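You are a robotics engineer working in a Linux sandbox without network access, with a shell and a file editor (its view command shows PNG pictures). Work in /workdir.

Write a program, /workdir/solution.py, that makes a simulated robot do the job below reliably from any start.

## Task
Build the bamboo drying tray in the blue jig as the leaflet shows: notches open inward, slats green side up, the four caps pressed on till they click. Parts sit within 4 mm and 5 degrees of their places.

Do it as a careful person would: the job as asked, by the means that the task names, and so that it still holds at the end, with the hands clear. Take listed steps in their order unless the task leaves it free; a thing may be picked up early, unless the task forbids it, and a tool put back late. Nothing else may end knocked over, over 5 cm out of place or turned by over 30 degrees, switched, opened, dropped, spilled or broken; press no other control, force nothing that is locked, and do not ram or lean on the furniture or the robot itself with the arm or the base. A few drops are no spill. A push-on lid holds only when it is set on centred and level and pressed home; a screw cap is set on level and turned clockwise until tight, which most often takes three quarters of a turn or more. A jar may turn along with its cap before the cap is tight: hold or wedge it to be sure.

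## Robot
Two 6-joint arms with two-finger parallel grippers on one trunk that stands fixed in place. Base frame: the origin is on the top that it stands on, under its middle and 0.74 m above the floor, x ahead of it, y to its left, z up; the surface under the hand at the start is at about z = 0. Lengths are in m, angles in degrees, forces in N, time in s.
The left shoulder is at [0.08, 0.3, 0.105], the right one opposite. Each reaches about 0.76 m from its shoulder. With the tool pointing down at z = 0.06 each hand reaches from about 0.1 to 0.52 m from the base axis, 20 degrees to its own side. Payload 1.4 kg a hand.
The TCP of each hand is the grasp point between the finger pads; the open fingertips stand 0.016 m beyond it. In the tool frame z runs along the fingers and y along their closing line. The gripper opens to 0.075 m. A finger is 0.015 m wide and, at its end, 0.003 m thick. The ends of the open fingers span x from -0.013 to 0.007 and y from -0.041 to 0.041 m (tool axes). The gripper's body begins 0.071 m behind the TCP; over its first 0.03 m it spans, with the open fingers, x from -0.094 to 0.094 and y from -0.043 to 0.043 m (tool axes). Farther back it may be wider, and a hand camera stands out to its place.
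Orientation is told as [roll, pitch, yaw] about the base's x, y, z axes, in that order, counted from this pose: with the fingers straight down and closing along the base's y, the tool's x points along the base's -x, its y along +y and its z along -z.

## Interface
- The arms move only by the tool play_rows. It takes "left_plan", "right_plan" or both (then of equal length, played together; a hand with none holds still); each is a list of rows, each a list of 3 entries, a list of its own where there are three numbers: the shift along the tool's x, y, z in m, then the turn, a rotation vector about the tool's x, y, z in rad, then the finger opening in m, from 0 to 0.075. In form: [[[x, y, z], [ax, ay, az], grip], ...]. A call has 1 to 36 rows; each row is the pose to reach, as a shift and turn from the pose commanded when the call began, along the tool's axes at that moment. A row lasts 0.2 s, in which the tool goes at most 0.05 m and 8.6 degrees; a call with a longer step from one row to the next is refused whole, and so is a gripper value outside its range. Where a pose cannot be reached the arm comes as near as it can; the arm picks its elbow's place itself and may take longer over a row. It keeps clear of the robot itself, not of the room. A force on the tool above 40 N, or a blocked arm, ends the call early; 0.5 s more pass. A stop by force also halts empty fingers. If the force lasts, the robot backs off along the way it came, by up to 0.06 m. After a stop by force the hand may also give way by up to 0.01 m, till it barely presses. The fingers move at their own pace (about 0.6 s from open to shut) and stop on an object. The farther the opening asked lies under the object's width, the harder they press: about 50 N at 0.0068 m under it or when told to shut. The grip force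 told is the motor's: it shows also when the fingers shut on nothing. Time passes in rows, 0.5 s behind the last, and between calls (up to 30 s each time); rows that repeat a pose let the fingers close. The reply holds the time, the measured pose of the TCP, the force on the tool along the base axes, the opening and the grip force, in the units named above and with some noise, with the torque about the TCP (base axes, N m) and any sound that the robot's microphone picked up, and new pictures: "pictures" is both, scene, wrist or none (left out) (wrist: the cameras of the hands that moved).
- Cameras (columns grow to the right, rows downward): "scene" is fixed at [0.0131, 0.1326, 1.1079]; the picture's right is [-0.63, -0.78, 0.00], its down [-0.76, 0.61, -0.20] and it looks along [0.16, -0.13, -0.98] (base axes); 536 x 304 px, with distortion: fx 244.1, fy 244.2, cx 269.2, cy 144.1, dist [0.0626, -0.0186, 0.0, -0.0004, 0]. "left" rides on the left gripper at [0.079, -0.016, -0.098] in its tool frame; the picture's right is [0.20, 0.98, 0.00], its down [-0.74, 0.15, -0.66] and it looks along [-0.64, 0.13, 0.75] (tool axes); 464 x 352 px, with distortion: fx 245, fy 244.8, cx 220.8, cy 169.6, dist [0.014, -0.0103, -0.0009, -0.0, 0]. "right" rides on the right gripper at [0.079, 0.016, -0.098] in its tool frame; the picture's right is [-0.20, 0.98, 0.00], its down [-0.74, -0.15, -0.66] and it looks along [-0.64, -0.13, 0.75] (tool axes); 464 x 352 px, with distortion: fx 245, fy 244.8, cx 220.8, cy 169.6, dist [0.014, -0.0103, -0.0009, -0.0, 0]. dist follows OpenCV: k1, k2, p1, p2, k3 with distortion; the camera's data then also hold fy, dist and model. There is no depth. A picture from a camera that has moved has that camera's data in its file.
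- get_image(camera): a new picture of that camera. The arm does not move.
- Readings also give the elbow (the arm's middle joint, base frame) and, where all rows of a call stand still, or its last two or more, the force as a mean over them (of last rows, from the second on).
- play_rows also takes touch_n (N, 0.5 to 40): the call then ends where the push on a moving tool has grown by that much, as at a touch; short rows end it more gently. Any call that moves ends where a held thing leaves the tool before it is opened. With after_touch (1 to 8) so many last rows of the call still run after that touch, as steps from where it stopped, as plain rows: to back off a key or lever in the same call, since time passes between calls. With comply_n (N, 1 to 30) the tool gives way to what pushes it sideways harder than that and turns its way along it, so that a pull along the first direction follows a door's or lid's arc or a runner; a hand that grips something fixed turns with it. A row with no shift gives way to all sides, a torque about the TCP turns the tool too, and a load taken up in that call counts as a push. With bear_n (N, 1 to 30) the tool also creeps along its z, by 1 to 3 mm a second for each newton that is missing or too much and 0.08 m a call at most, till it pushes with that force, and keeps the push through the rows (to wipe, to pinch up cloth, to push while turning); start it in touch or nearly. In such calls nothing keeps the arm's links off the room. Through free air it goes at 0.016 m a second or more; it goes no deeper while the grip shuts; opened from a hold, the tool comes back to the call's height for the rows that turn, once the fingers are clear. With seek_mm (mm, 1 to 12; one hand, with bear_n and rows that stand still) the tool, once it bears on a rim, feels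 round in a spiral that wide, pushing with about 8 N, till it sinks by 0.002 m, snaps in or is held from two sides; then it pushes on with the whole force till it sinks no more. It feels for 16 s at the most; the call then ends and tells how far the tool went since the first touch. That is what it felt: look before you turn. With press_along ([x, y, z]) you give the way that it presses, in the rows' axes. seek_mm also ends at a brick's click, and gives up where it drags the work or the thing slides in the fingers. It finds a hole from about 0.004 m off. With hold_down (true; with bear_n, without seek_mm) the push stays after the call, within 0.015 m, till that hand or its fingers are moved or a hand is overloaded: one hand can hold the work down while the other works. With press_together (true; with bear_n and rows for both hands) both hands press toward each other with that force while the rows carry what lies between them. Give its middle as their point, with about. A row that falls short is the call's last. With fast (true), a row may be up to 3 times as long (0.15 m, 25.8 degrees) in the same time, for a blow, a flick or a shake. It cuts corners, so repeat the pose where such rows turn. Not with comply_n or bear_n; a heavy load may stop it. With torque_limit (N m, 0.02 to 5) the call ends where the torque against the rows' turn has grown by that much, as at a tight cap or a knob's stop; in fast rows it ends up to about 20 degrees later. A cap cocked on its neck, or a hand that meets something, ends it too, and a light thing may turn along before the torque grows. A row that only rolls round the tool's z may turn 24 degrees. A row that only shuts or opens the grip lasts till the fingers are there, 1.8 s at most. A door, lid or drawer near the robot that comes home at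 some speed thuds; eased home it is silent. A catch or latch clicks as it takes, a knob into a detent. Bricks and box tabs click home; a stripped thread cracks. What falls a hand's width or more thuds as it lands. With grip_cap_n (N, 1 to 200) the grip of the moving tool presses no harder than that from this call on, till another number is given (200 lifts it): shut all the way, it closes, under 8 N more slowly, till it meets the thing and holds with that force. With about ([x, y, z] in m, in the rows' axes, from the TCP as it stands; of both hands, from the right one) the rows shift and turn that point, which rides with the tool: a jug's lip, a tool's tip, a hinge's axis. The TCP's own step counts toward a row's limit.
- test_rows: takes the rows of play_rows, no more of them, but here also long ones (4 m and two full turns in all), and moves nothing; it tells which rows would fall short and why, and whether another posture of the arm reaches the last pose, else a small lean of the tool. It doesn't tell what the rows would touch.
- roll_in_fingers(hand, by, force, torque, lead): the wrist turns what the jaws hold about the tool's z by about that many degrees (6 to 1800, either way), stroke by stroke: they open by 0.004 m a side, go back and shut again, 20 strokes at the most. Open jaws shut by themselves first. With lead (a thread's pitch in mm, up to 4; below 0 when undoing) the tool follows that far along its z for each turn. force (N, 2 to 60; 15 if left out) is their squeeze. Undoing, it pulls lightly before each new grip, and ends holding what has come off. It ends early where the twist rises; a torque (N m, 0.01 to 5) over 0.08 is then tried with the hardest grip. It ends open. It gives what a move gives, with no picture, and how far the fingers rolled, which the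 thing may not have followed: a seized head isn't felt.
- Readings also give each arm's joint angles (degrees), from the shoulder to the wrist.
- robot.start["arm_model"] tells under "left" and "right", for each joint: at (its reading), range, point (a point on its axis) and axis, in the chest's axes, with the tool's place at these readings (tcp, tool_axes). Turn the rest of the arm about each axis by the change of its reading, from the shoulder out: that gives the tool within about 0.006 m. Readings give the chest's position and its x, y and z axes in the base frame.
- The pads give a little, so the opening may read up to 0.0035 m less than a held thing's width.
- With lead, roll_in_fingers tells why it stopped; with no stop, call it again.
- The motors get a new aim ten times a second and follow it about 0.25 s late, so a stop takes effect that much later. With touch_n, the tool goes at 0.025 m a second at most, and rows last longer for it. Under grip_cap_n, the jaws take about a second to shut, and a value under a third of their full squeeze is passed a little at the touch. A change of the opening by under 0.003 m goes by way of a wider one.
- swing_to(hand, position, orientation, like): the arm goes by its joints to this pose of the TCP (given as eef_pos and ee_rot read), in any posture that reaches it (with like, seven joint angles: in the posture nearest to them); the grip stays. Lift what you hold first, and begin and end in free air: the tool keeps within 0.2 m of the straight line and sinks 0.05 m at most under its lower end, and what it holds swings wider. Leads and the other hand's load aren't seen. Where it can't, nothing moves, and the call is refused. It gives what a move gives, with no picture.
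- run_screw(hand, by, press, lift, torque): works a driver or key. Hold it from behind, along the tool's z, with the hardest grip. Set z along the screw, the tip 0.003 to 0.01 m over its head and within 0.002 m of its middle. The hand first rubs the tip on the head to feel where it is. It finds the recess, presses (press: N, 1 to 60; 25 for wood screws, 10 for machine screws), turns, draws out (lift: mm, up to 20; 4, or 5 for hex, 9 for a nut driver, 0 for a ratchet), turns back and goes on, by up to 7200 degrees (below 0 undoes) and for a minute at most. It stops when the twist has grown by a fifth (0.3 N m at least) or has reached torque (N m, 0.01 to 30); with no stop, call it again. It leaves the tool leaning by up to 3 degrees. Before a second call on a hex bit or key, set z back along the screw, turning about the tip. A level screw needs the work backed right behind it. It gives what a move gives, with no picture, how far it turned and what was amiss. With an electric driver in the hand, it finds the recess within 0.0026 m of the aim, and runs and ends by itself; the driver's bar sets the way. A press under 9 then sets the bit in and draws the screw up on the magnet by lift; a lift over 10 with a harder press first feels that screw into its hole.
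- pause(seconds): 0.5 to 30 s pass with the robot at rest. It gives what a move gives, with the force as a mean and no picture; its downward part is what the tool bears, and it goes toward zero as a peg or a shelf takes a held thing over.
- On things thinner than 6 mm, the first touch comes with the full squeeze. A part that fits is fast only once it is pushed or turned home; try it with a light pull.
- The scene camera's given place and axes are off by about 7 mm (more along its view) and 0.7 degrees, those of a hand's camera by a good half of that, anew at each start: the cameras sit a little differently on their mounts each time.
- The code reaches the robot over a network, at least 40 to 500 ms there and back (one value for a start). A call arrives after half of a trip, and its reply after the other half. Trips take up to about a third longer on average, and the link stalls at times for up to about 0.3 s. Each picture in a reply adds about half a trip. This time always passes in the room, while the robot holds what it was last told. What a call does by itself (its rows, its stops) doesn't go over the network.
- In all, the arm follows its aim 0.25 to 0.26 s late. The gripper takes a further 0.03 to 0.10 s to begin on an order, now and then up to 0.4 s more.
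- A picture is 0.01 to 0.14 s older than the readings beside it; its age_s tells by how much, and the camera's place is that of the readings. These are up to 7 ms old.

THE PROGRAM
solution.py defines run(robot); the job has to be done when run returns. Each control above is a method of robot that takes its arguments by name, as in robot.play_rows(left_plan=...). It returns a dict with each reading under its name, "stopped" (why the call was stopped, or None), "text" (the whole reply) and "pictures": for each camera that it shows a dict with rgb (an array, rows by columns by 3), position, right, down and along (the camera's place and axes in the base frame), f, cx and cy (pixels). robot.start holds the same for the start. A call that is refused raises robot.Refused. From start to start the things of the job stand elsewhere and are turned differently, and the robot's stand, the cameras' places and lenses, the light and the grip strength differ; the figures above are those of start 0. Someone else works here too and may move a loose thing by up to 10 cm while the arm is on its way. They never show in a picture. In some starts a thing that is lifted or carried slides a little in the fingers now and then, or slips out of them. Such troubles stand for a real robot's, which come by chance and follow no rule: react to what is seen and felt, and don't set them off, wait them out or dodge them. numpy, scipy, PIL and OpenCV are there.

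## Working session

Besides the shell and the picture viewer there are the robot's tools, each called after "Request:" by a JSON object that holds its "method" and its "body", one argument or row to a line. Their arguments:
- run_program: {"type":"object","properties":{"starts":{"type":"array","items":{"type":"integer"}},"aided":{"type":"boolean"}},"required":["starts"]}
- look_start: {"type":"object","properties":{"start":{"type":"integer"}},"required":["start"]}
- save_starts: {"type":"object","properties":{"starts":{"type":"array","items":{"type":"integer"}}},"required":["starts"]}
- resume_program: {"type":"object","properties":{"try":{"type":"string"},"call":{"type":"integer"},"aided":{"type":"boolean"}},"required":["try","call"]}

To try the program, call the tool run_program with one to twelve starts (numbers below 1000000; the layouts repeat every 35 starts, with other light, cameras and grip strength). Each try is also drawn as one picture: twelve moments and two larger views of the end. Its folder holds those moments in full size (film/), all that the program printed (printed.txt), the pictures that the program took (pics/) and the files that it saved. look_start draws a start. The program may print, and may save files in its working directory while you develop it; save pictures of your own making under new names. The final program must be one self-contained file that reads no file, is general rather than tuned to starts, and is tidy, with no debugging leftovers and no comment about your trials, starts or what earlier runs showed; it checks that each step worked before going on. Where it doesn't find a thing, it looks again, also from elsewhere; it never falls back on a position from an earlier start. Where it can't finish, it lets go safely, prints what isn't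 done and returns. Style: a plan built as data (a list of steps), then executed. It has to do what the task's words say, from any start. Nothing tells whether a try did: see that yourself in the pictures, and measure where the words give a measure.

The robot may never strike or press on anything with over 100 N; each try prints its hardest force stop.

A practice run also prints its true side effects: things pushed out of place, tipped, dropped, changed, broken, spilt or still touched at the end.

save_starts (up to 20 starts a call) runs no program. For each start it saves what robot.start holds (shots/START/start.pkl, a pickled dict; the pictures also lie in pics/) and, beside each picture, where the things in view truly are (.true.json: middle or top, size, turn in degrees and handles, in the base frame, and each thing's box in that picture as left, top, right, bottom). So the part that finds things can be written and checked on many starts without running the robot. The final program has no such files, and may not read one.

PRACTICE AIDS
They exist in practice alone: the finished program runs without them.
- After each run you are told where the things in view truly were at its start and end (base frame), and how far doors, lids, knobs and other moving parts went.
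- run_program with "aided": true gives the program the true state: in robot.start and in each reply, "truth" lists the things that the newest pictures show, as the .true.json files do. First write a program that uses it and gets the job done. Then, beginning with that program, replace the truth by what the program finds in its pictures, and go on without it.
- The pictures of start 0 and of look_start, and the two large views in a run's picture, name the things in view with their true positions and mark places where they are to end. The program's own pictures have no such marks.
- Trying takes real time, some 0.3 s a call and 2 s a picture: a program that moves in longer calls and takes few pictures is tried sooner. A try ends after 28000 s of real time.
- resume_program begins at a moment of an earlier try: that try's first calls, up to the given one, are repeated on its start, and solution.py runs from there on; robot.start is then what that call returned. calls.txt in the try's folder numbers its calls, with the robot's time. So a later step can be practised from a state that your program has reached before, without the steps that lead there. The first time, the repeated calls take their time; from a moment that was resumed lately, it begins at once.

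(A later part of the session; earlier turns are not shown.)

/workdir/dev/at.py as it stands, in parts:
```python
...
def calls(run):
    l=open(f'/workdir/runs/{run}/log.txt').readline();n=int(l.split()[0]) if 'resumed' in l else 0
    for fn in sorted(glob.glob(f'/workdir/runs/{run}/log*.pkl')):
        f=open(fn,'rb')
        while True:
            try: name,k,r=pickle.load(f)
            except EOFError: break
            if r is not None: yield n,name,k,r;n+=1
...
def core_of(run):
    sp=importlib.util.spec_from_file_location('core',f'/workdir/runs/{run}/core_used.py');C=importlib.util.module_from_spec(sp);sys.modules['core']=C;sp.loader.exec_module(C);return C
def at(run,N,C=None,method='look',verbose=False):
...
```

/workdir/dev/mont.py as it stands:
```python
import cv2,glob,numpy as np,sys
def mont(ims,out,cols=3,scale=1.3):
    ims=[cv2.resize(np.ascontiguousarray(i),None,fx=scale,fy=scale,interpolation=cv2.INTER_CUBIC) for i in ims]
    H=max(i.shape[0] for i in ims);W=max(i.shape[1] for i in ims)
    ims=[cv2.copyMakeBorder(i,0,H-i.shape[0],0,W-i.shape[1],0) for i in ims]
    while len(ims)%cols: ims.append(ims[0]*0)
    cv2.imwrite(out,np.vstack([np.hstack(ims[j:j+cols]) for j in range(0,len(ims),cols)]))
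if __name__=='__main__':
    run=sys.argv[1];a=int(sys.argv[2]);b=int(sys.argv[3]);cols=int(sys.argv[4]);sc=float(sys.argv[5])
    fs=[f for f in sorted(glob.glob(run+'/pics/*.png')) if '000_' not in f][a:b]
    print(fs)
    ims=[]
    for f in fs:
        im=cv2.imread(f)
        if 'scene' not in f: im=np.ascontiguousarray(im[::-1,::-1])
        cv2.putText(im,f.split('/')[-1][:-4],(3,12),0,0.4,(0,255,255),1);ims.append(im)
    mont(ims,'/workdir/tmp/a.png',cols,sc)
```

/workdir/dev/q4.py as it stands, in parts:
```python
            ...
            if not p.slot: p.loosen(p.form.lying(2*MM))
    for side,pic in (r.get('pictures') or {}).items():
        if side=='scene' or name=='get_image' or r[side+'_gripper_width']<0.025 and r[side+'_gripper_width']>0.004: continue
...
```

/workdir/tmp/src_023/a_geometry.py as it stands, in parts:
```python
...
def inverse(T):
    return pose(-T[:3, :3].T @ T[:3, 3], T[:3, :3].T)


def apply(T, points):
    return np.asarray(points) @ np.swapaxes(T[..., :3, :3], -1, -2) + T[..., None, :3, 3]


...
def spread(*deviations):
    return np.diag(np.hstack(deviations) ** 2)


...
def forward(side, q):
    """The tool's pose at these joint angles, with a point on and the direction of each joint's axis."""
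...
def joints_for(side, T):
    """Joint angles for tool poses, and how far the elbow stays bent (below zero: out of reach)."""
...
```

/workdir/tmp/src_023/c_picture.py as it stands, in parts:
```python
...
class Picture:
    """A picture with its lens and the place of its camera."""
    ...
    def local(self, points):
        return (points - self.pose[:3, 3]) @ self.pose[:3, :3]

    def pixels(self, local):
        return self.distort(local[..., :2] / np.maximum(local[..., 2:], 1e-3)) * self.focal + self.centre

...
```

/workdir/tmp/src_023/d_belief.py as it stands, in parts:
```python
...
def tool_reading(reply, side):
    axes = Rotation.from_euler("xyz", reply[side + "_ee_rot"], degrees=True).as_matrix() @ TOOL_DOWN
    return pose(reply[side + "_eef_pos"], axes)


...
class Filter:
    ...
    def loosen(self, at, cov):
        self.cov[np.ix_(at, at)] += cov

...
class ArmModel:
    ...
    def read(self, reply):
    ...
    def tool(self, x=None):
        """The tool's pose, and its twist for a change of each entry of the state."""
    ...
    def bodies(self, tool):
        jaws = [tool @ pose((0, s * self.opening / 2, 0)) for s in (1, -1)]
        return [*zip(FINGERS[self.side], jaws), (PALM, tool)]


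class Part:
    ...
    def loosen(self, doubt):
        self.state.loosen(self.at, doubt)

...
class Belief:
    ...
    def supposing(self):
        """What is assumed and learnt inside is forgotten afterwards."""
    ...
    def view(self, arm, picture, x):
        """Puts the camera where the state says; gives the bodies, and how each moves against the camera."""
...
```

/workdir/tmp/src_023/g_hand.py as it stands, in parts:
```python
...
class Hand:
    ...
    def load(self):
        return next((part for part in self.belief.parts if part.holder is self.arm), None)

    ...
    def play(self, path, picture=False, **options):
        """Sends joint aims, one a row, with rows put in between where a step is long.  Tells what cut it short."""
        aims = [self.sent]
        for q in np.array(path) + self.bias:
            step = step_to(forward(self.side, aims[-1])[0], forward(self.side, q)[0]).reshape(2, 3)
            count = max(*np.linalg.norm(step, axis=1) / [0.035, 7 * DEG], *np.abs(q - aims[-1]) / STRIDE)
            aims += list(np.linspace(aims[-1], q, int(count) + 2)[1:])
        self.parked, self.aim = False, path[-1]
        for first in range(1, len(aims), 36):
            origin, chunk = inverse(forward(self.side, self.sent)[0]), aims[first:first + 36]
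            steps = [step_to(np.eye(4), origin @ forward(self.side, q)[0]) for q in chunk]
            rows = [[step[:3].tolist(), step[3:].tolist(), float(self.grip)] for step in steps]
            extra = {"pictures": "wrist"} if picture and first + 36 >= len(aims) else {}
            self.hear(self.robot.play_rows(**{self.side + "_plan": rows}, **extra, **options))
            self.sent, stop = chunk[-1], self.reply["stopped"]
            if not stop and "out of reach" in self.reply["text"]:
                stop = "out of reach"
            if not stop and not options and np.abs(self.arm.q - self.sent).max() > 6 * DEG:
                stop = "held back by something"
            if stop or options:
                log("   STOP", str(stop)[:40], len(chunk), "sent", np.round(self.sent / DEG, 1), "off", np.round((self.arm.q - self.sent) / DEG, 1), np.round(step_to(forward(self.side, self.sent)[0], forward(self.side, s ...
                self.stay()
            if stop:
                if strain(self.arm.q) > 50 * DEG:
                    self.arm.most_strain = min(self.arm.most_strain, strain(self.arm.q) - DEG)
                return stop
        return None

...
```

```bash
cd /workdir/dev; cat > q7.py <<'EOF'
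import numpy as np,glob
np.set_printoptions(precision=1,suppress=True,linewidth=200)
for run,s in((127,1),(115,0),(124,0),(111,0)):
    R=np.load(f'/workdir/tmp/res_023_start{run}.npy');R=R[(R[:,10]>0.55)&(R[:,1]==s)&(R[:,4]<58)&(R[:,11]>=1)]
    print(run)
    for r in R[np.argsort(R[:,4])]: print('  ',int(r[0]),r[3:7],'%.2f'%r[10],int(r[11]),r[12:14],r[14:])
EOF
python3 q7.py
```

```text
127
   265 [ 67.1  23.6  70.7 -46.2] 0.75 3 [ 3.7 -0.2] [-13.   -4.6 -10.7]
   190 [ 67.3  23.8  68.5 -25.8] 0.76 3 [ 4.2 -0.4] [-19.1   4.9  -8.8]
   339 [ 64.2  24.3  74.1 -36.4] 0.64 7 [2.  1.5] [-14.8  -6.7  -2.2]
   335 [ 63.4  25.4  73.8 -36.2] 0.67 5 [-1.2  0. ] [-1.  -9.3  6.2]
   263 [ 65.5  25.8  78.3 -43.5] 0.73 5 [2.5 0.6] [-8.  -7.1 -8.3]
   189 [ 61.8  27.1  70.6 -26. ] 0.84 4 [4.1 0.4] [-17.4   1.8  -5.6]
   188 [ 62.4  27.3  70.4 -26.1] 0.85 4 [4.  0.3] [-17.2   2.   -5.4]
   264 [ 62.6  28.2  75.2 -43.7] 0.70 5 [ 1.4 -0.7] [ -3.4  -1.8 -14.2]
   187 [ 59.8  32.6  67.8 -25. ] 0.87 4 [2.4 0.1] [-10.5   0.5  -2.2]
   202 [ 63.2  32.9  45.5 -12.4] 0.87 2 [ 2.8 -0.4] [-9.6 -1.1 -6.8]
   203 [ 65.9  33.5  41.6 -13.2] 0.86 2 [ 1.7 -0.2] [-6.3 -2.8 -5.8]
   36 [ 57.4  33.6  87.1 -26.5] 0.72 11 [-0.2  0.2] [ 0.3  3.9 -2.5]
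   216 [ 65.   34.2  47.6 -27.1] 0.72 1 [3.7 0.1] [-14.2   0.7  -4.7]
   37 [ 60.   35.6  83.3 -26.9] 0.70 11 [0.5 0.8] [-5.2  2.7 -1.8]
   318 [ 57.6  40.3  56.8 -28.2] 0.77 3 [ 0.3 -0.1] [-2.  -3.3 -2.4]
   508 [ 54.1  40.5  82.3 -26.1] 0.73 15 [0.1 0.2] [-0.6  5.   0.2]
   218 [60.6 44.4 35.  10.5] 0.59 1 [ 2.4 -0.1] [-8.6  1.4 -3.4]
   230 [ 57.6  45.3  38.9 -12.8] 0.63 1 [2.6 0.3] [-9.7  2.2 -9.5]
   319 [ 57.2  46.6  50.  -28.4] 0.88 3 [ 0.1 -0.1] [-1.3 -3.5  0.1]
   430 [ 41.9  49.5  79.1 -11.2] 0.83 16 [-0.   0.1] [-0.4  0.5 -0.6]
   245 [42.2 49.9 78.4 11.8] 0.61 1 [ 0.7 -0.2] [-5.  -0.7  2.6]
   231 [ 57.6  50.3  30.9 -13.7] 0.67 1 [2.2 0.2] [-7.7  3.4 -2.7]
   29 [40.4 52.8 74.3 -0.1] 0.87 7 [ 0.7 -0.3] [-2.1  3.   2.7]
   424 [45.3 53.9 83.1 -9. ] 0.83 18 [-0.2  0.1] [0.  1.4 1. ]
   173 [45.1 56.1 85.3 10.2] 0.90 3 [0.4 0.1] [-1.4  0.5 -1.5]
115
   227 [63.1 26.8 64.7 35.9] 0.76 1 [ 2.3 -1.4] [-17.3   1.5  -3. ]
   212 [60.3 30.1 68.5 30.6] 0.90 1 [ 1.7 -0.2] [-6.9 -3.  -0.2]
   484 [60.6 31.3 49.8  9.4] 0.60 2 [1.1 0. ] [-3.3  2.7 -3.6]
   514 [62.8 31.6 33.9 -3.8] 0.88 1 [0.8 0.1] [-2.1  1.6 -2.9]
   485 [60.9 35.6 44.9  9.3] 0.60 2 [0.7 0. ] [-2.3  1.2 -3.5]
   515 [63.8 37.2 28.2 -3.4] 0.79 1 [0.3 0.1] [-1.3  0.2  0.2]
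   213 [59.8 38.5 59.5 31.1] 0.88 1 [ 1.3 -0.6] [-4.5 -1.8 -1.3]
   454 [55.2 40.4 54.7  7.1] 0.83 3 [0.6 0.1] [-1.2  1.8 -3.3]
   455 [53.5 45.7 49.6  7.3] 0.84 3 [0.3 0. ] [-0.6  0.5 -2.7]
   53 [50.  47.2 78.6 -0.8] 0.84 7 [-0.1 -0. ] [-0.4  2.1  0.5]
   223 [43.4 47.5 69.2  9.8] 0.76 6 [ 0.2 -0.2] [ 0.2 -0.2 -1.8]
   224 [ 41.6  47.7  68.6 -12.7] 0.92 5 [0.9 0.6] [-3.  -2.4  2.3]
   269 [41.4 48.2 68.5 10.1] 0.87 1 [1.8 2.9] [-8.4 -3.7  6. ]
   341 [ 41.4  48.4  68.6 -12.7] 0.78 4 [0.  0.2] [-0.1 -0.3  0.4]
   22 [41.5 48.6 68.6  9.5] 0.88 5 [ 0.2 -0.5] [-1.5 -2.   1.7]
   19 [ 42.6  48.8  68.6 -12.7] 0.70 6 [ 0.2 -0.1] [-0.9  0.3 -0.2]
   54 [50.8 52.5 73.  -1. ] 0.79 7 [-0.2  0.1] [0.1 0.7 0. ]
   222 [39.2 54.  82.2 -1.5] 0.79 8 [-0.1 -0.3] [ 0.7 -1.7  1.4]
   18 [38.1 55.1 82.  -1.4] 0.84 12 [-0.2  0.1] [-0.2 -1.2  0.6]
   140 [46.6 55.3 57.7 21.6] 0.91 4 [-0.1  0. ] [ 1.8 -0.7 -2.4]
124
   154 [62.7 22.2 69.2 19.7] 0.82 7 [ 1.1 -0.6] [-2.1 -5.6  0.6]
   155 [66.  22.4 64.8 20.6] 0.73 5 [ 1.3 -0.6] [-2.7 -5.1 -2.4]
   145 [61.7 25.  67.4 20.2] 0.81 8 [ 1.  -0.5] [-1.3 -5.7  0.4]
   146 [65.1 25.3 63.3 20.2] 0.75 8 [ 1.4 -0.3] [-4.2 -3.6 -5.8]
   436 [59.1 35.6 46.2  6.4] 0.88 1 [0.7 0.1] [-2.6  1.1 -2.3]
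   412 [ 56.3  38.5  57.3 -10.8] 0.86 1 [0.6 0.1] [-3.6  1.7 -0.9]
   130 [53.9 40.  67.3 14.6] 0.87 9 [0. 0.] [ 1.6 -1.4 -1.1]
   437 [58.2 41.4 40.9  6.6] 0.87 1 [0.6 0. ] [-2.4 -0.1 -1.5]
   413 [ 54.4  44.3  51.8 -11.3] 0.86 1 [0.3 0.1] [-1.6  0.4 -0.5]
   55 [49.3 46.1 76.9 10.8] 0.76 9 [-0.  -0.1] [-0.5  0.4  1.1]
   131 [52.4 48.8 59.7 14.1] 0.85 9 [0.1 0.3] [ 0.2 -0.2 -0. ]
   16 [ 41.4  50.1  68.5 -11.5] 0.75 3 [0.3 0.2] [-1.1  3.6  0.8]
   231 [40.5 52.8 63.1  0.1] 0.85 6 [ 0.2 -0. ] [ 0.7 -1.4 -1.3]
   56 [49.8 52.8 70.8 10.5] 0.69 9 [-0.2 -0. ] [ 0.1 -1.4  0.4]
   72 [38.2 54.3 82.6  0.3] 0.87 10 [ 0.1 -0.1] [-0.1  0.2  0.1]
   112 [38.1 54.9 82.1  0.3] 0.86 10 [ 0.1 -0. ] [0.1 0.1 0.1]
111
   57 [61.2 30.4 69.9 24.1] 0.65 6 [ 0.9 -0.4] [ -4.2 -10.5   2.9]
   428 [61.2 30.9 51.1 15.8] 0.87 1 [2.8 0.1] [-10.9   2.8  -4.6]
   120 [57.8 40.8 70.9 15.9] 0.71 4 [0.2 0.7] [-0.8 -0.4  1.7]
   119 [53.  44.2 71.8 15.9] 0.71 4 [0.3 0.5] [-0.6 -2.6 -0. ]
   17 [ 41.8  48.1  67.5 -10.9] 0.83 3 [0.3 0. ] [-0.7  0.1 -1.7]
   329 [ 24.3  51.   74.7 -15.8] 0.87 6 [-0. -0.] [-0.1 -0.   0.1]
   105 [ 24.2  51.5  74.1 -15.4] 0.83 11 [0. 0.] [ 0.1 -0.2  0.1]
   117 [50.4 51.5 66.  37.8] 0.70 8 [-0.  -0.1] [-1.1 -0.7 -1.4]
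```

```bash
cd /workdir/dev; cat > q8.py <<'EOF'
import numpy as np,glob,core as C
np.set_printoptions(precision=1,suppress=True,linewidth=200)
edges=[0.3,0.42,0.45,0.48,0.5,0.52,0.54,0.56,0.6,0.7];print(edges)
allr=[]
for f in sorted(glob.glob('/workdir/tmp/res_023*.npy')):
    R=np.load(f);R=R[(R[:,10]>0.6)&(R[:,11]>=1)]
    for s in (1,0):
        r=R[R[:,1]==s];out=[];side=['right','left'][s]
        P=np.array([C.forward(side,q*C.DEG)[0][:3,3] for q in r[:,2:8]]);rad=np.hypot(*(P-C.SHOULDER[side])[:,:2].T)
        for a,b in zip(edges,edges[1:]):
            v=r[(rad>a)&(rad<=b),12];out.append('%5.1f(%2d)'%(np.median(v),len(v)) if len(v) else ' '*9)
        print(f[-7:-4],'LR'[1-s],' '.join(out))
EOF
python3 q8.py
```

```text
[0.3, 0.42, 0.45, 0.48, 0.5, 0.52, 0.54, 0.56, 0.6, 0.7]
111 L  -0.0(22)   0.0( 5)             0.3( 9)  -0.0( 3)   0.8( 1)   0.8( 3)   0.6( 1)   0.4( 2)
111 R  -0.0( 9)  -0.0( 5)                      -0.1( 3)  -0.0( 1)   0.3( 3)            -0.1( 3)
113 L  -0.0( 2)   0.0( 2)   0.1( 1)  -0.0( 4)             0.0( 2)  -0.0( 1)            -0.4( 2)
113 R   0.0(22)  -0.1( 4)             0.0( 8)             0.1( 3)   0.7( 1)                    
115 L  -0.1(13)             0.1( 3)                       0.1( 3)             1.0( 4)          
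115 R   0.0(33)  -0.2(10)   0.0( 2)   0.2( 8)            -0.0( 2)             1.3( 5)   0.7( 4)
117 L   0.0(13)   0.0( 8)             0.0(11)  -0.0( 1)  -0.0( 2)            -0.0( 5)          
117 R  -0.0(12)   0.0( 1)   0.2( 2)   0.0( 1)  -0.0( 2)   0.3( 2)                       0.2( 2)
118 L  -0.0(19)   0.0( 6)   0.0( 2)   0.0( 5)                       0.4( 3)  -0.1( 3)          
118 R  -0.0(11)  -0.1( 2)             0.2( 1)                       0.7( 2)             0.7( 2)
120 L   0.0(16)   0.0( 7)  -0.2( 2)  -0.1( 8)             0.1( 2)                       0.2( 4)
120 R  -0.1( 9)   0.2( 1)                      -0.1( 3)   0.1( 1)   0.1( 2)   0.0( 2)   0.1( 2)
121 L  -0.1(10)   0.0( 4)  -0.0( 5)   0.0( 4)                                 0.5( 3)   0.9( 2)
121 R   0.1(11)  -0.1( 2)                       0.0( 2)  -0.2( 3)   0.2( 1)  -0.1( 2)          
123 L  -0.0(12)   0.1( 7)             0.0( 7)                                 0.3( 4)          
123 R  -0.1( 9)             0.1( 1)   0.1( 2)             0.1( 2)                              
124 L  -0.0(10)             0.0( 2)                                 0.5( 2)   0.4( 2)   0.5( 2)
124 R   0.0(14)   0.1( 5)   0.0( 4)   0.1( 4)            -0.1( 4)             1.0( 6)   0.7( 2)
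125 L   0.1( 2)            -0.0( 1)   0.1( 3)            -0.1( 2)             0.3( 1)  -0.2( 1)
125 R  -0.0(18)  -0.1( 6)  -0.2( 2)  -0.3( 2)   0.1( 2)   0.3( 2)             0.1( 4)          
127 L   0.1(11)   0.4( 6)             0.1( 3)             2.5( 1)   2.2( 6)   2.0( 4)   2.6( 5)
127 R  -0.1(26)             0.0( 5)   0.2( 2)                      -0.1( 4)   0.5( 2)          
130 L   0.1( 2)   0.0( 8)  -0.1( 4)   0.1( 6)             1.0( 1)   0.5( 1)                    
130 R   0.1(11)            -0.0( 5)                      -0.0( 3)   0.1( 1)  -0.1( 6)          
```

```bash
cd /workdir/dev; cat > q9.py <<'EOF'
import sys,pickle
from at import *
np.set_printoptions(precision=1,suppress=True,linewidth=200)
for run in sorted(r for r in os.listdir('../runs') if r.startswith('023_')):
    C=core_of(run);DEG=C.DEG
    class U(pickle.Unpickler):
        def persistent_load(s,i): return None if i=='R' else C.FORMS[i[0]][i[1]]
    B=U(open(glob.glob(f'../runs/{run}/ckpt_07*')[0],'rb')).load().belief
    R=np.load(f'/workdir/tmp/res_{run}.npy');R=R[(R[:,10]>0.6)&(R[:,11]>=1)]
    for s in (1,0):
        r=R[R[:,1]==s];side=['right','left'][s];arm=B.arms[side];x=B.state.mean
        P=np.array([C.forward(side,q*C.DEG)[0][:3,3] for q in r[:,2:8]]);rad=np.hypot(*(P-C.SHOULDER[side])[:,:2].T)
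        far=r[rad>0.53]
        print(run[-3:],side[0],'far %.1f %.1f (%d)'%(*np.median(far[:,12:14],0),len(far)) if len(far) else '',x[arm.zeros]/DEG,x[arm.sag]/DEG,x[arm.base][:3]*1e3,x[arm.base][3:]/DEG,x[arm.seat][3:]/DEG)
EOF
python3 q9.py
```

```text
111 l far 0.6 0.3 (7) [-0.2  0.3 -0.5  4.4 -0.9  0.4] [0.  1.2 0.7 2.7 2.8 0. ] [11.5  9.5 -4.7] [-0.  -0.8 -0.2] [ 0.  -0.2  0.4]
111 r far 0.2 0.2 (6) [ 0.   0.3  0.4  5.1 -0.7 -2. ] [0.  0.8 0.8 5.8 2.  0. ] [18.7  7.7 -6.9] [-0.2 -1.1 -0.1] [-0.2  0.2 -0.5]
113 l far -0.4 0.1 (3) [-0.1 -0.   0.   1.5 -1.6 -0.8] [ 0.   1.8  0.6  0.9 -0.5  0. ] [-11.7   9.4  -0.8] [-0.2 -0.9  0.5] [0.2 0.4 0.6]
113 r far 0.4 -0.2 (2) [ 0.1 -0.2 -0.4  1.5 -0.2 -4.1] [ 0.   0.9 -0.3 -0.1  0.2  0. ] [-15.1  11.2  -1.5] [-0.2 -0.  -0.3] [-0.3  0.1 -0.3]
115 l far 0.5 0.5 (7) [ 0.1 -0.2 -0.5 -2.9 -1.3 -1.1] [0.  1.9 0.6 2.3 1.8 0. ] [-13.4  17.7  -2.8] [ 0.2 -0.9  0.6] [-0.5  0.2  0.5]
115 r far 0.8 0.0 (9) [-0.1  0.4  0.2  3.8  1.4  3.7] [0.  0.9 0.1 0.8 1.1 0. ] [15.7 11.7 -5.4] [-0.2 -1.2 -0.2] [-0.3 -0.2 -0.6]
117 l far -0.0 0.1 (7) [ 0.   0.4 -0.3  1.3  1.3  3.8] [0.  1.2 0.3 2.6 1.7 0. ] [ 7.2 -4.1 -0.9] [-0.2 -1.  -0.3] [-0.  -0.1  0. ]
117 r far 0.2 0.0 (3) [-0.   0.   0.3  2.9 -0.8  3.2] [ 0.   1.3 -0.2  3.8  0.9  0. ] [14.9 -2.5 -1.6] [-0.  -0.6  0.2] [ 0.2  0.1 -0.3]
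118 l far 0.1 0.1 (6) [ 0.4  0.   0.2  1.1 -4.5 -1.6] [ 0.   1.4 -0.2  2.4  1.6  0. ] [13.6  4.  -2.3] [ 0.3 -0.8  0.8] [0.  0.1 0.5]
118 r far 0.7 -0.3 (4) [ 0.2  0.1  0.1  4.2 -1.3  1.5] [ 0.   1.3 -0.   3.4  0.3  0. ] [17.7 -5.3 -2.5] [ 0.1 -0.7  0.5] [ 0.4 -0.1 -0.3]
120 l far 0.2 0.1 (4) [ 0.2  0.2  0.2  0.7 -1.4  1.1] [ 0.   1.1 -0.3  0.9  1.   0. ] [24.4  7.5 -0. ] [-0.  -0.6  0.2] [-0.   0.5  0.1]
120 r far 0.1 0.1 (7) [-0.2  0.5  0.6 -0.6  1.   0.1] [ 0.   1.4 -0.6  2.1  1.3  0. ] [20.5  6.   0.4] [-0.1 -1.2 -0.1] [-0.2 -0.  -0.8]
121 l far 0.5 -0.4 (5) [ 0.1 -0.1 -0.6  3.3  1.4 -5.3] [0.  1.3 0.  0.5 1.6 0. ] [20.6 -9.8 -3.1] [-0.1 -0.4 -0.7] [-0.6  0.4  0.1]
121 r far -0.1 -0.0 (6) [ 0.2  0.1  0.2 -0.4 -0.9  1.3] [ 0.   1.4 -0.4  2.7  1.9  0. ] [ 11.7 -13.2   0.5] [ 0.  -0.7  0.1] [-0.3 -0.1 -0.2]
123 l far 0.3 0.0 (4) [ 0.2  0.6 -0.1  2.9 -0.6  0.8] [0.  1.1 0.8 1.8 0.8 0. ] [24.7  4.  -3.6] [ 0.1 -1.2 -0. ] [ 0.2 -0.1  0.5]
123 r far 0.2 0.0 (1) [-0.1  0.   0.5 -1.3  0.5  1.1] [ 0.   1.2 -1.1  2.3  0.4  0. ] [7.2 0.2 1. ] [-0.1 -0.7 -0. ] [-0.1 -0.1 -0. ]
124 l far 0.5 0.1 (6) [ 0.4  0.3 -0.1 -1.4 -2.3  1. ] [0.  0.9 0.5 1.2 1.6 0. ] [10.2 -8.5  1.1] [ 0.  -0.7  0.5] [-0.1 -0.1  0.4]
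124 r far 0.7 0.0 (10) [-0.   0.3  0.2  3.4 -0.4  5.1] [ 0.   1.2 -0.3  1.1  1.4  0. ] [ 27.2 -12.5  -2.5] [-0.4 -0.7  0.1] [0.4 0.5 0.2]
125 l far -0.1 0.2 (4) [-0.   0.3  0.1  1.2  0.1 -2.6] [0.  1.5 0.4 1.5 1.1 0. ] [ 8.2  6.3 -2. ] [-0.1 -1.2 -0. ] [0.2 0.1 0.1]
125 r far 0.1 -0.2 (4) [ 0.1  0.6  0.3  0.1 -0.5 -0.5] [ 0.   1.1 -0.4  1.2  1.8  0. ] [ 3.5  5.7 -0.3] [-0.1 -1.1  0. ] [-0.4  0.  -1. ]
127 l far 2.4 0.1 (16) [-0.2  0.4 -1.4 -6.1 -0.4  0.1] [ 0.  -0.1  0.8  1.6  1.3  0. ] [-22.3   3.5  -0.6] [ 0.2 -0.2  0. ] [0.2 0.3 0.2]
127 r far -0.0 0.0 (6) [-0.1  0.5  0.9 -2.1  0.2  3.2] [0.  1.3 0.2 1.  1.2 0. ] [ 6.2 -3.2  2. ] [-0.  -1.4 -0.1] [-0.1 -0.1 -0.6]
130 l far 0.7 0.2 (2) [ 0.1  0.5  0.2  2.8  2.  -3. ] [0.  1.2 0.4 1.2 1.9 0. ] [-7.4 -1.1 -2.9] [-0.1 -1.4 -0.5] [-0.   0.4  0.4]
130 r far -0.1 -0.1 (8) [ 0.1  0.8  0.6 -1.3  0.3  0.6] [0.  1.1 0.4 1.5 2.1 0. ] [-18.   -2.3   0.2] [-0.1 -1.5 -0.2] [-0.  -0.1 -0.6]
```

```bash
cd /workdir/dev; cat > q10.py <<'EOF'
"""q10.py RUN a calls...: pictures with the edges that the model at call a predicts"""
import sys,pickle,cv2
from at import *
from mont import mont
run,a=sys.argv[1],int(sys.argv[2]);want=list(map(int,sys.argv[3:]))
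C,job,_=at(run,a);B=job.belief;ims=[]
for n,name,k,r in calls(run):
    if n>max(want): break
    if n not in want: continue
    for side,pic in (r.get('pictures') or {}).items():
        arm=B.arms[side];arm.read(r);P=C.Picture(pic);bodies,_=B.view(arm,P,B.state.mean)
        im=cv2.resize(np.asarray(pic['rgb'])[:,:,::-1].copy(),None,fx=1.4,fy=1.4)
        for shape,T in bodies[:len(B.parts)+2]:
            L=P.local(C.apply(T,shape.samples[::2,:3]));L=L[L[:,2]>0.03]
            if len(L):
                for u,v in P.pixels(L):
                    if 0<u<463 and 0<v<351: im[int(v*1.4),int(u*1.4)]=(255,255,0)
        im=np.ascontiguousarray(im[::-1,::-1]);cv2.putText(im,f'{n} {side}',(3,14),0,0.5,(0,255,255),1);ims.append(im)
        print(n,r[side+'_eef_pos'],r[side+'_ee_rot'],r[side+'_wrist_force'],r[side+'_moment'],pic.get('age_s'))
mont(ims,'/workdir/tmp/a.png',3,1)
EOF
python3 q10.py 023_start127 187 187 189 191 193 194 202
```

```text
187 [0.606, 0.323, 0.0536] [-5.0, -31.1, -37.3] [-11.9, -1.9, -2.3] [0.02, -0.01, -0.05] 0.026
189 [0.6099, 0.3379, 0.0615] [-4.1, -32.4, -38.0] [-1.3, 0.7, 1.4] [-0.07, 0.01, -0.03] 0.025
191 [0.6022, 0.1372, 0.0553] [-4.1, -37.8, -53.6] [-14.0, 1.8, -2.8] [0.0, -0.09, -0.02] 0.016
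193 [0.4439, 0.0677, 0.0996] [-3.4, -13.4, -65.5] [-5.2, 3.3, -3.8] [0.04, -0.08, -0.09] 0.04
194 [0.3786, 0.2124, 0.1079] [-6.8, -0.6, -120.2] [3.2, -1.8, 1.5] [0.0, 0.09, 0.05] 0.016
202 [0.68, 0.3311, 0.044] [-2.4, -40.0, -10.4] [-1.8, -1.2, 0.1] [0.02, 0.04, 0.03] 0.027
```

View /workdir/tmp/a.png

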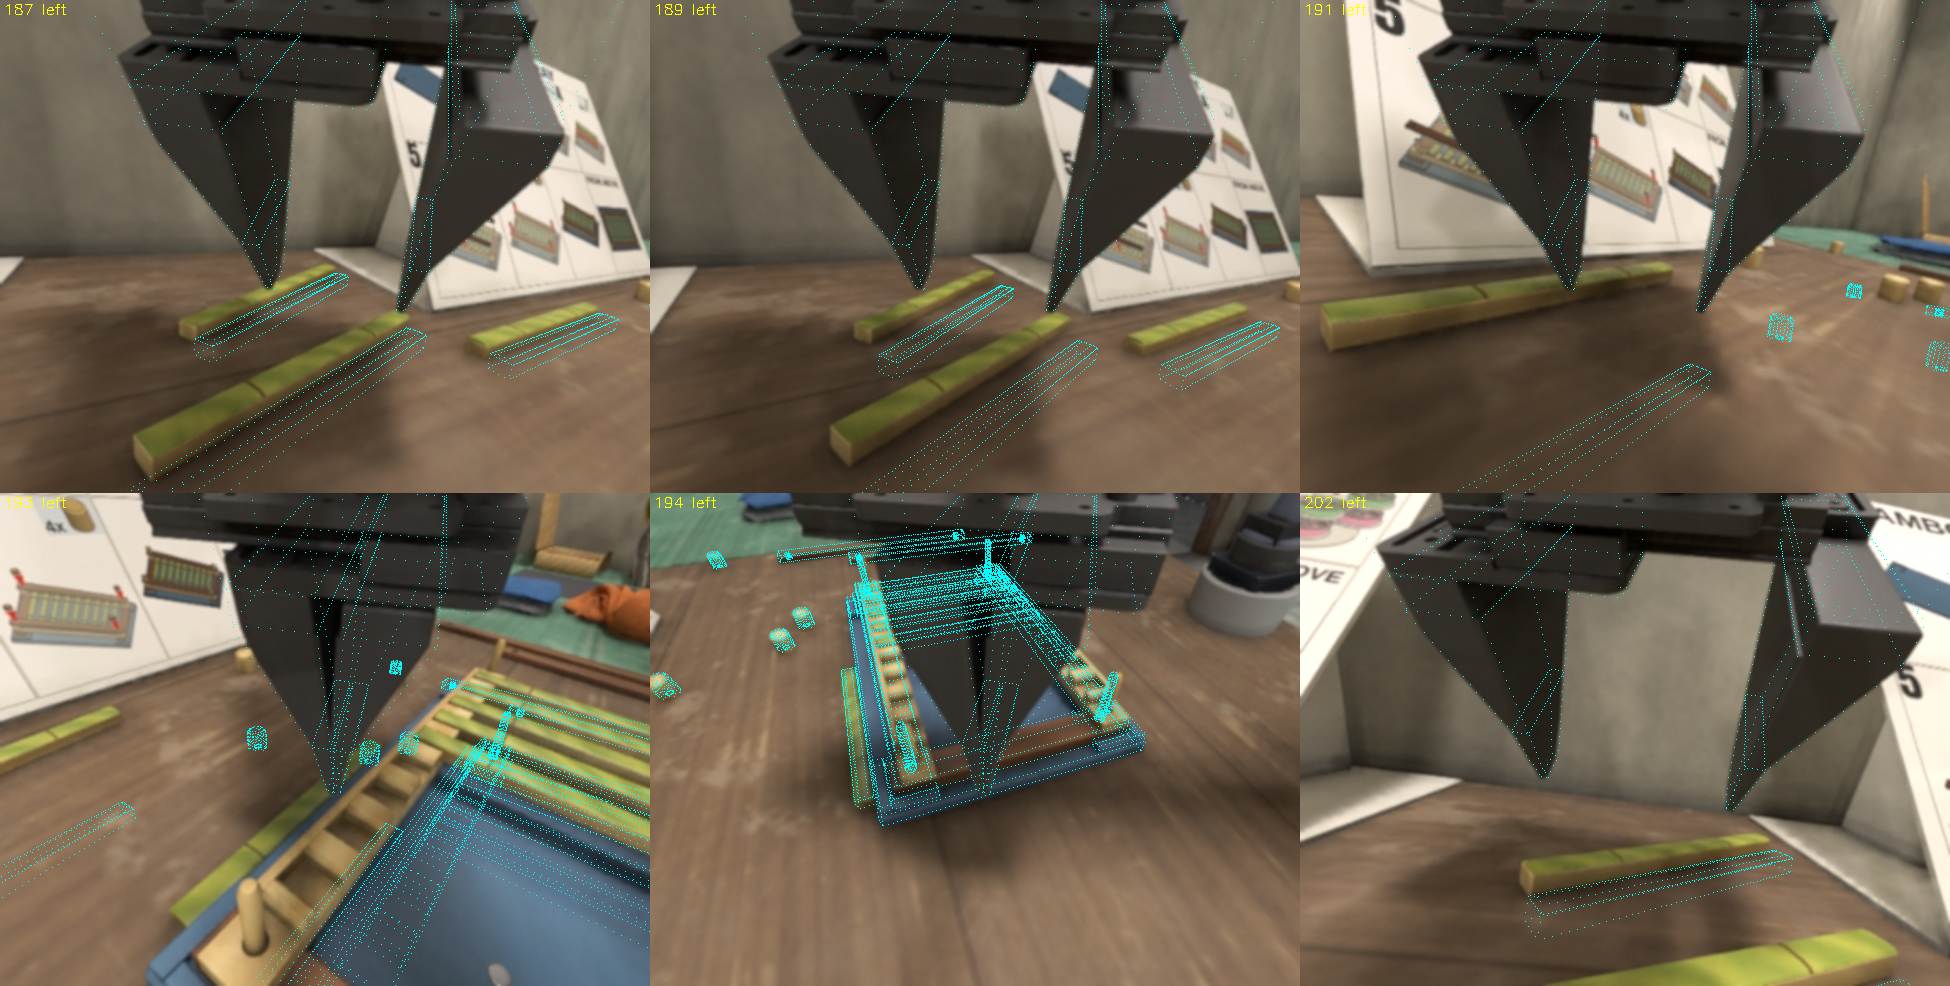

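```bash
cd /workdir/dev; cat > q11.py <<'EOF'
import sys
from at import calls
import numpy as np, core as C
np.set_printoptions(precision=1,suppress=True,linewidth=200)
run,a,b=sys.argv[1],int(sys.argv[2]),int(sys.argv[3])
for n,name,k,r in calls(run):
    if n>b: break
    if n<a or name=='get_image': continue
    s='left' if 'left_plan' in k or k.get('hand')=='left' else 'right'
    q=C.joints_for(s,C.tool_reading(r,s))[0]
    pic=(r.get('pictures') or {}).get(s)
    m=''
    if pic:
        M=C.inverse(C.tool_reading(r,s))@C.Picture(pic).pose;m=(M[:3,3]*1e3,C.Rotation.from_matrix(M[:3,:3]).as_rotvec()/C.DEG)
    print(n,r['time_s'],s[0],len(k.get(s+'_plan',[])),r[s+'_joint angles'],q/C.DEG,r[s+'_elbow'],r.get('chest position'),m,r.get('heard') or '',r['text'].split('time_s')[0][:130].strip())
EOF
python3 q11.py 023_start127 185 197; ls ../runs/023_start127/film; grep -E "^ *19[0-4] " ../runs/023_start127/calls.txt | cut -c1-200
```

```text
185 889.9 l 7 [46.1, 32.9, 0.0, 65.4, 81.8, 97.1, 46.2] [-46.1  32.9  65.4  81.8   7.1 -46.2] [0.1716, 0.18, 0.3269] [-0.0001, -0.0, 0.1049]   
186 895.9 l 25 [46.2, 29.9, 0.0, 68.8, 81.3, 71.8, -70.3] [-46.2  29.9  68.8  81.3 -18.2  70.3] [0.1652, 0.1905, 0.3329] [-0.0001, -0.0, 0.1049] (array([ 78.5, -16.3, -97.9]), array([-34.3, -27.9,  74.6]))  
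187 905.1 l 31 [-7.0, 59.8, 0.0, 32.5, 67.9, 65.0, -41.4] [  7.   59.8  32.6  67.8 -25.   41.3] [0.3052, 0.3306, 0.2365] [-0.0001, -0.0, 0.1049] (array([ 79. , -16.2, -97.5]), array([-34.3, -27.9,  74.7]))  
188 912.2 l 19 [-8.7, 62.9, 0.0, 26.4, 70.9, 63.9, -43.1] [  8.7  62.4  27.3  70.4 -26.1  43.1] [0.313, 0.3382, 0.2239] [-0.0001, -0.0, 0.1049] (array([ 78.6, -16.3, -98.1]), array([-34.3, -27.8,  74.7]))  
189 919.1 l 18 [-8.7, 61.8, 0.0, 27.2, 70.6, 64.1, -43.1] [  8.7  61.8  27.1  70.6 -26.   43.1] [0.3088, 0.3361, 0.2312] [-0.0001, -0.0, 0.1049] (array([ 78.7, -16.6, -97.9]), array([-34.4, -27.8,  74.8]))  
190 924.5 l 21 [-8.5, 67.3, 0.0, 23.6, 68.6, 64.3, -42.7] [  8.5  67.3  23.8  68.5 -25.8  42.7] [0.3215, 0.3393, 0.2077] [-0.0001, -0.0, 0.1049] (array([ 78.5, -16.6, -98. ]), array([-34.4, -27.8,  74.7]))  
191 933.5 l 29 [11.3, 55.5, 0.0, 42.7, 54.7, 62.3, -36.9] [-11.2  55.4  42.9  54.6 -27.7  37. ] [0.2954, 0.2512, 0.2543] [-0.0001, -0.0, 0.1049] (array([ 78.4, -16.5, -97.9]), array([-34.4, -27.9,  74.7]))  
192 937.2 l 11 [11.2, 60.2, 0.0, 24.0, 69.4, 62.3, -36.9] [-11.2  59.7  25.   68.8 -27.6  36.8] [0.3037, 0.2501, 0.236] [-0.0001, -0.0, 0.1049]   
193 941.6 l 16 [30.5, 42.4, 0.0, 51.3, 77.3, 79.5, -34.6] [-30.5  42.3  51.4  77.2 -10.5  34.6] [0.2329, 0.2013, 0.301] [-0.0001, -0.0, 0.1049] (array([ 78.4, -16.5, -97.9]), array([-34.3, -27.9,  74.7]))  
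194 947.9 l 26 [23.1, 17.3, 0.0, 88.7, 80.8, 90.3, -97.1] [-23.1  17.3  88.8  80.7   0.3  97.1] [0.149, 0.2606, 0.3555] [-0.0001, -0.0, 0.1049] (array([ 78.5, -16.5, -98.1]), array([-34.2, -27.9,  74.6]))  
195 955.6 l 33 [17.5, 23.1, 0.0, 80.9, 83.3, 90.2, 63.6] [-17.5  23.1  80.9  83.2   0.2 -63.7] [0.1759, 0.2629, 0.3468] [-0.0001, -0.0, 0.1049] (array([ 78.7, -16.2, -97.9]), array([-34.5, -28. ,  74.7]))  
196 960.6 l 20 [16.2, 39.0, 0.0, 54.7, 73.2, 91.0, 0.8] [-16.2  39.   54.8  73.1   1.   -0.9] [0.241, 0.2457, 0.311] [-0.0001, -0.0, 0.1049] (array([ 78.6, -16.1, -98. ]), array([-34.4, -27.9,  74.7]))  
197 964.7 l 15 [1.0, 41.9, 0.0, 49.6, 78.3, 101.6, 34.5] [ -1.   41.8  49.8  78.1  11.6 -34.5] [0.2557, 0.2967, 0.3026] [-0.0001, -0.0, 0.1049] (array([ 78.7, -16.4, -98.1]), array([-34.5, -27.9,  74.7]))  
00_0s.png
01_50s.png
02_120s.png
03_305s.png
04_487s.png
05_763s.png
06_1074s.png
07_1337s.png
08_1652s.png
09_2280s.png
10_2823s.png
11_3461s.png
190 924.5 s play_rows
191 933.5 s play_rows
192 937.2 s play_rows
193 941.6 s play_rows
194 947.9 s play_rows
```

```bash
cd /workdir/dev; cat > q12.py <<'EOF'
import sys,pickle,cv2
from at import *
from itertools import product
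np.set_printoptions(precision=1,suppress=True,linewidth=170)
run,a=sys.argv[1],int(sys.argv[2]);want=list(map(int,sys.argv[3:]))
C,job,_=at(run,a);B=job.belief;DEG=C.DEG
for n,name,k,r in calls(run):
    if n>max(want): break
    if n not in want: continue
    for side,pic in (r.get('pictures') or {}).items():
        arm=B.arms[side];arm.read(r);P=C.Picture(pic);x0=B.state.mean.copy();res=[];tool0=arm.tool()[0]
        for d in [(0,0,0)]+[np.array(w)*s for w in [(1,0,0),(0,1,0),(0,0,1),(0,.5,.5),(-.5,1.5,0),(-.5,1,.5)] for s in (3,6,9,12)]:
            with B.supposing():
                B.state.mean[arm.play[1:4]]+=np.array(d)*DEG
                B.state.loosen(arm.play,C.spread([1.5*DEG]*6));f=B.fit(arm,P)
                B.state.mean[:]=f.mean;f=B.fit(arm,P);res.append((f.overall,f))
        for o,f in sorted(res,key=lambda t:-t[0])[:2]: print(n,'%.2f'%o,len(f.scores),(f.mean-x0)[arm.play]/DEG,(arm.tool(f.mean)[0]-tool0)[:3,3]*1e3)
EOF
time python3 q12.py 023_start127 187 187 189 190 191 193 194 202 203
```

```text
187 0.86 4 [ 0.4 -4.   7.4 -1.4  0.1 -0.1] [-15.2   2.2  -1.8]
187 0.86 4 [ 0.4 -4.6  9.  -2.9 -0.2  0.1] [-14.    1.8  -3.3]
189 0.86 4 [ 0.4 -7.2 14.2 -4.1  0.3  0.1] [-22.4   1.1  -6.1]
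189 0.85 4 [ 0.3 -7.7 14.8 -4.1  0.6 -0.2] [-24.1   0.9  -4.6]
190 0.65 3 [ 2.1 -6.9 10.7  4.6  1.1  0.6] [-45.5  16.7   1.6]
190 0.64 4 [ 1.8 -9.5 17.3 -1.3  0.4  0.8] [-40.8  12.5  -2.4]
191 0.85 5 [ 0.2 -2.9 12.6 -2.3 -0.2  0.1] [-34.2   7.9 -43.1]
191 0.84 5 [ 0.2 -1.7 10.4 -0.6 -0.4  0.3] [-33.    7.8 -43.4]
193 0.80 14 [ 0.5 -0.6  8.8 -0.8  0.2  0.2] [-23.4  18.3 -36.2]
193 0.80 14 [ 0.5 -0.6  8.8 -0.9  0.1  0.2] [-23.2  18.2 -36.3]
194 0.71 15 [ 0.3  1.9 -2.3  1.1 -0.8  0.8] [ 4.7 -2.8 -1.6]
194 0.71 15 [ 0.2  1.9 -2.5  1.3 -0.7  0.8] [ 5.  -2.9 -0.8]
202 0.89 2 [-0.  -4.9  9.3 -2.5 -1.2 -0.4] [-15.6  -5.4  -4. ]
202 0.89 2 [-0.1 -4.6  8.1 -1.1 -0.8 -0.8] [-17.   -5.9  -2.7]
203 0.89 2 [-0.4 -6.6 14.1 -7.9  0.2 -0.1] [-11.5  -5.5  -5.1]
203 0.89 2 [-0.4 -6.2 13.3 -7.3  0.2 -0.2] [-11.4  -5.4  -5.1]
real	1m23.216s
user	2m22.803s
sys	0m1.712s
```

```bash
cd /workdir; grep -l "lay{" dev/*.py | head; grep -l "dump.*lay" dev/*.py tmp/*.py
cat $(grep -l "dump.*lay" dev/*.py | head -1) | head -40
```

```text
dev/fake.py
dev/m7.py
dev/q1.py
dev/q3.py
dev/s3.py
dev/t4.py
dev/t4.py
"""planner on true layouts"""
from replay import *
import time,pickle,json
from core import *
from shapes import truth_bodies
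from t2 import cimg,mark
from show import *
class R: pass
def layout(i):
    fn=f'/workdir/tmp/lay{i}.pkl'
    if os.path.exists(fn): return pickle.load(open(fn,'rb'))
    st=pickle.load(open(f'../shots/{i}/start.pkl','rb'));r=R();r.start=st;r.get_image=lambda camera:st
    e=Eyes(r);T=squared(e.scene_chart().find('jig')[0][1]);T=pose(T[:3,3])
    for a in e.belief.arms.values(): a.anchor=inverse(T)@a.anchor
    ch=e.scene_chart();W=e.belief.arms['right'].base_pose()
    tb=[(k,W@T) for k,T in truth_bodies(json.load(open(f'../shots/{i}/pics/000_scene.true.json'))['things'])]
    for k,T in tb:
        if e.belief.missing(k): e.belief.missing(k)[0].put(T,on_table(0,0))
    fo=ch.foreign()
    for s,T in ch.find('cap',e.belief.parts):
        if len([1 for k,_ in tb if k=='cap'])<4 and abs(T[1,3])<.36 and -.2<T[0,3]<.33 and fo[cells_of(T[:3,3])]==0 and Room(e.belief,fo).clearance(T[None],np.array([[0,0,.005]]),.03)[0]>.02: tb.append(('cap',T))
    pickle.dump((W,tb,ch.bare()|(ch.sharp==0),fo),open(fn,'wb'));return layout(i)
SL={'batten':[flat(0,y,0,.012) for y in(-PIN_Y,PIN_Y)],'rail':[flat(x,0,np.sign(x)*np.pi/2,.026) for x in(-PIN_X,PIN_X)],'slat':[flat(0,k*PITCH,0,.036) for k in range(-4,5)],
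 'strip':[flat(x,0,np.pi/2,.046) for x in(-PIN_X,PIN_X)],'cap':[flat(x,y,0,.056) for x in(-PIN_X,PIN_X) for y in(-PIN_Y,PIN_Y)]}
if __name__=='__main__':
  for i in map(int,sys.argv[1:]):
    W,tb,bare,fo=layout(i);st=pickle.load(open(f'../shots/{i}/start.pkl','rb'));B=Belief(st,W);bare=bare.astype(np.uint8);t=time.time()
    for k,T in tb:
        if B.missing(k): B.missing(k)[0].put(T,on_table(0,0));cover(bare,apply(T,box_corners(k,.012)),1)
    out=[]
    for k,slots in SL.items():
        for j,G in enumerate(slots):
          for n in range(4):
            ps=[p for p in B.parts if p.kind==k and p.slot is None]
            if not ps: break
            pl=sorted([Planner(B,fo,bare,p) for p in ps],key=lambda p:p.start.min())[:2]
            m=min((p.move_to(G@likes(k)) for p in pl),key=lambda m:m.cost)
            tilt=np.degrees(np.arccos(-m.tool[2,2]))
            if m.cost>3 or not m.final: out.append("%s%d:%s%.1f(%.1f) t%d%s o%d%s"%(k[:2],j,m.side[0],m.cost,[p for p in pl if p.part is m.part][0].start.min(),tilt,' sw%d'%np.degrees(m.swing) if m.swing else '',(m.opening-SIZE[k][1])*1000,'' if m.final else ' R'))
            if m.cost>=NEVER: m.final=True;m.target=G
```

Request:
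{"method": "save_starts", "body": {
  "starts": [127,115,111,124]
}}

```text
shots/127: start.pkl, pics/000_scene.true.json, pics/000_right.true.json, pics/000_left.true.json
shots/115: start.pkl, pics/000_scene.true.json, pics/000_right.true.json, pics/000_left.true.json
shots/111: start.pkl, pics/000_scene.true.json, pics/000_right.true.json, pics/000_left.true.json
shots/124: start.pkl, pics/000_scene.true.json, pics/000_right.true.json, pics/000_left.true.json
```

```bash
cd /workdir/dev; grep -n "def truth_bodies" -A14 shapes.py; python3 - <<'EOF'
import json
t=json.load(open('/workdir/shots/127/pics/000_scene.true.json'))['things']
print(len(t)); 
for x in t[:30]: print({k:v for k,v in x.items() if k in('name','middle','top','turn')})
EOF
```

```text
28:def truth_bodies(tr):
29-    out=[]
30-    for t in tr:
31-        k=KIND[t['name']];a=np.radians(t['yaw']+(90 if k in('slat','batten') else 0))
32-        out.append((k,flat(*t['centre'][:2],a,t['foot_top_z'][0])))
33-    return out
34-F={k:v/1000 for k,v in {'xr': 6.5, 'xr2': 7.0, 'xr3': 5.1, 'zt': 14.9, 'xt': -5.7, 't0': 2.4, 'zk': -12.0, 'tk': 6.9, 'xk': -29.4, 'zu': -53.2, 'tu': 25.8, 'xu': -66.9, 'xv': -80.0, 'tv': 24.5, 'py': 34.2, 'pz': -62.3, 'px': 5.0, 'i0': -0.3, 'i1': 0.6, 'i2': 3.4}.items()}
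35-def finger(f,s,plate):
36-    lv=[(f['zt'],f['xr'],f['xt'],f['i0'],f['t0']),(f['zk'],f['xr2'],f['xk'],f['i1'],f['tk']),(f['zu'],f['xr3'],f['xu'],f['i2'],f['tu']),(-0.063,f['xr3'],f['xv'],f['i2'],f['tv'])]
37-    so=[Solid([(x,s*y,z) for z,xr,xf,i,t in lv[k:k+2] for x in(xr,xf) for y in(i,t)],HAND) for k in range(3)]
38-    if plate: so.append(box((-0.02,f['px']),sorted((-s*f['py'],s*0.0255)),(-0.085,f['pz']),HAND))
39-    else: so.append(box((-0.09,-0.0),sorted((s*0.002,s*0.0255)),(-0.085,-0.0625),HAND))
40-    return Shape(so)
41-def hand_shapes(f):
42-    return {h:(finger(f,1,h=='left'),finger(f,-1,h=='right'),Shape([box((-0.07,0.002),(-0.042,0.042),(-0.15,-0.069),HAND)])) for h in('left','right')}
16
{'name': 'pinned foot batten'}
{'name': 'notched rail'}
{'name': 'brown cover strip'}
{'name': 'pinned foot batten'}
{'name': 'notched rail'}
{'name': 'brown cover strip'}
{'name': 'green bamboo slat'}
{'name': 'green bamboo slat'}
{'name': 'green bamboo slat'}
{'name': 'green bamboo slat'}
{'name': 'green bamboo slat'}
{'name': 'green bamboo slat'}
{'name': 'green bamboo slat'}
{'name': 'green bamboo slat'}
{'name': 'green bamboo slat'}
{'name': 'bamboo pin cap'}
```

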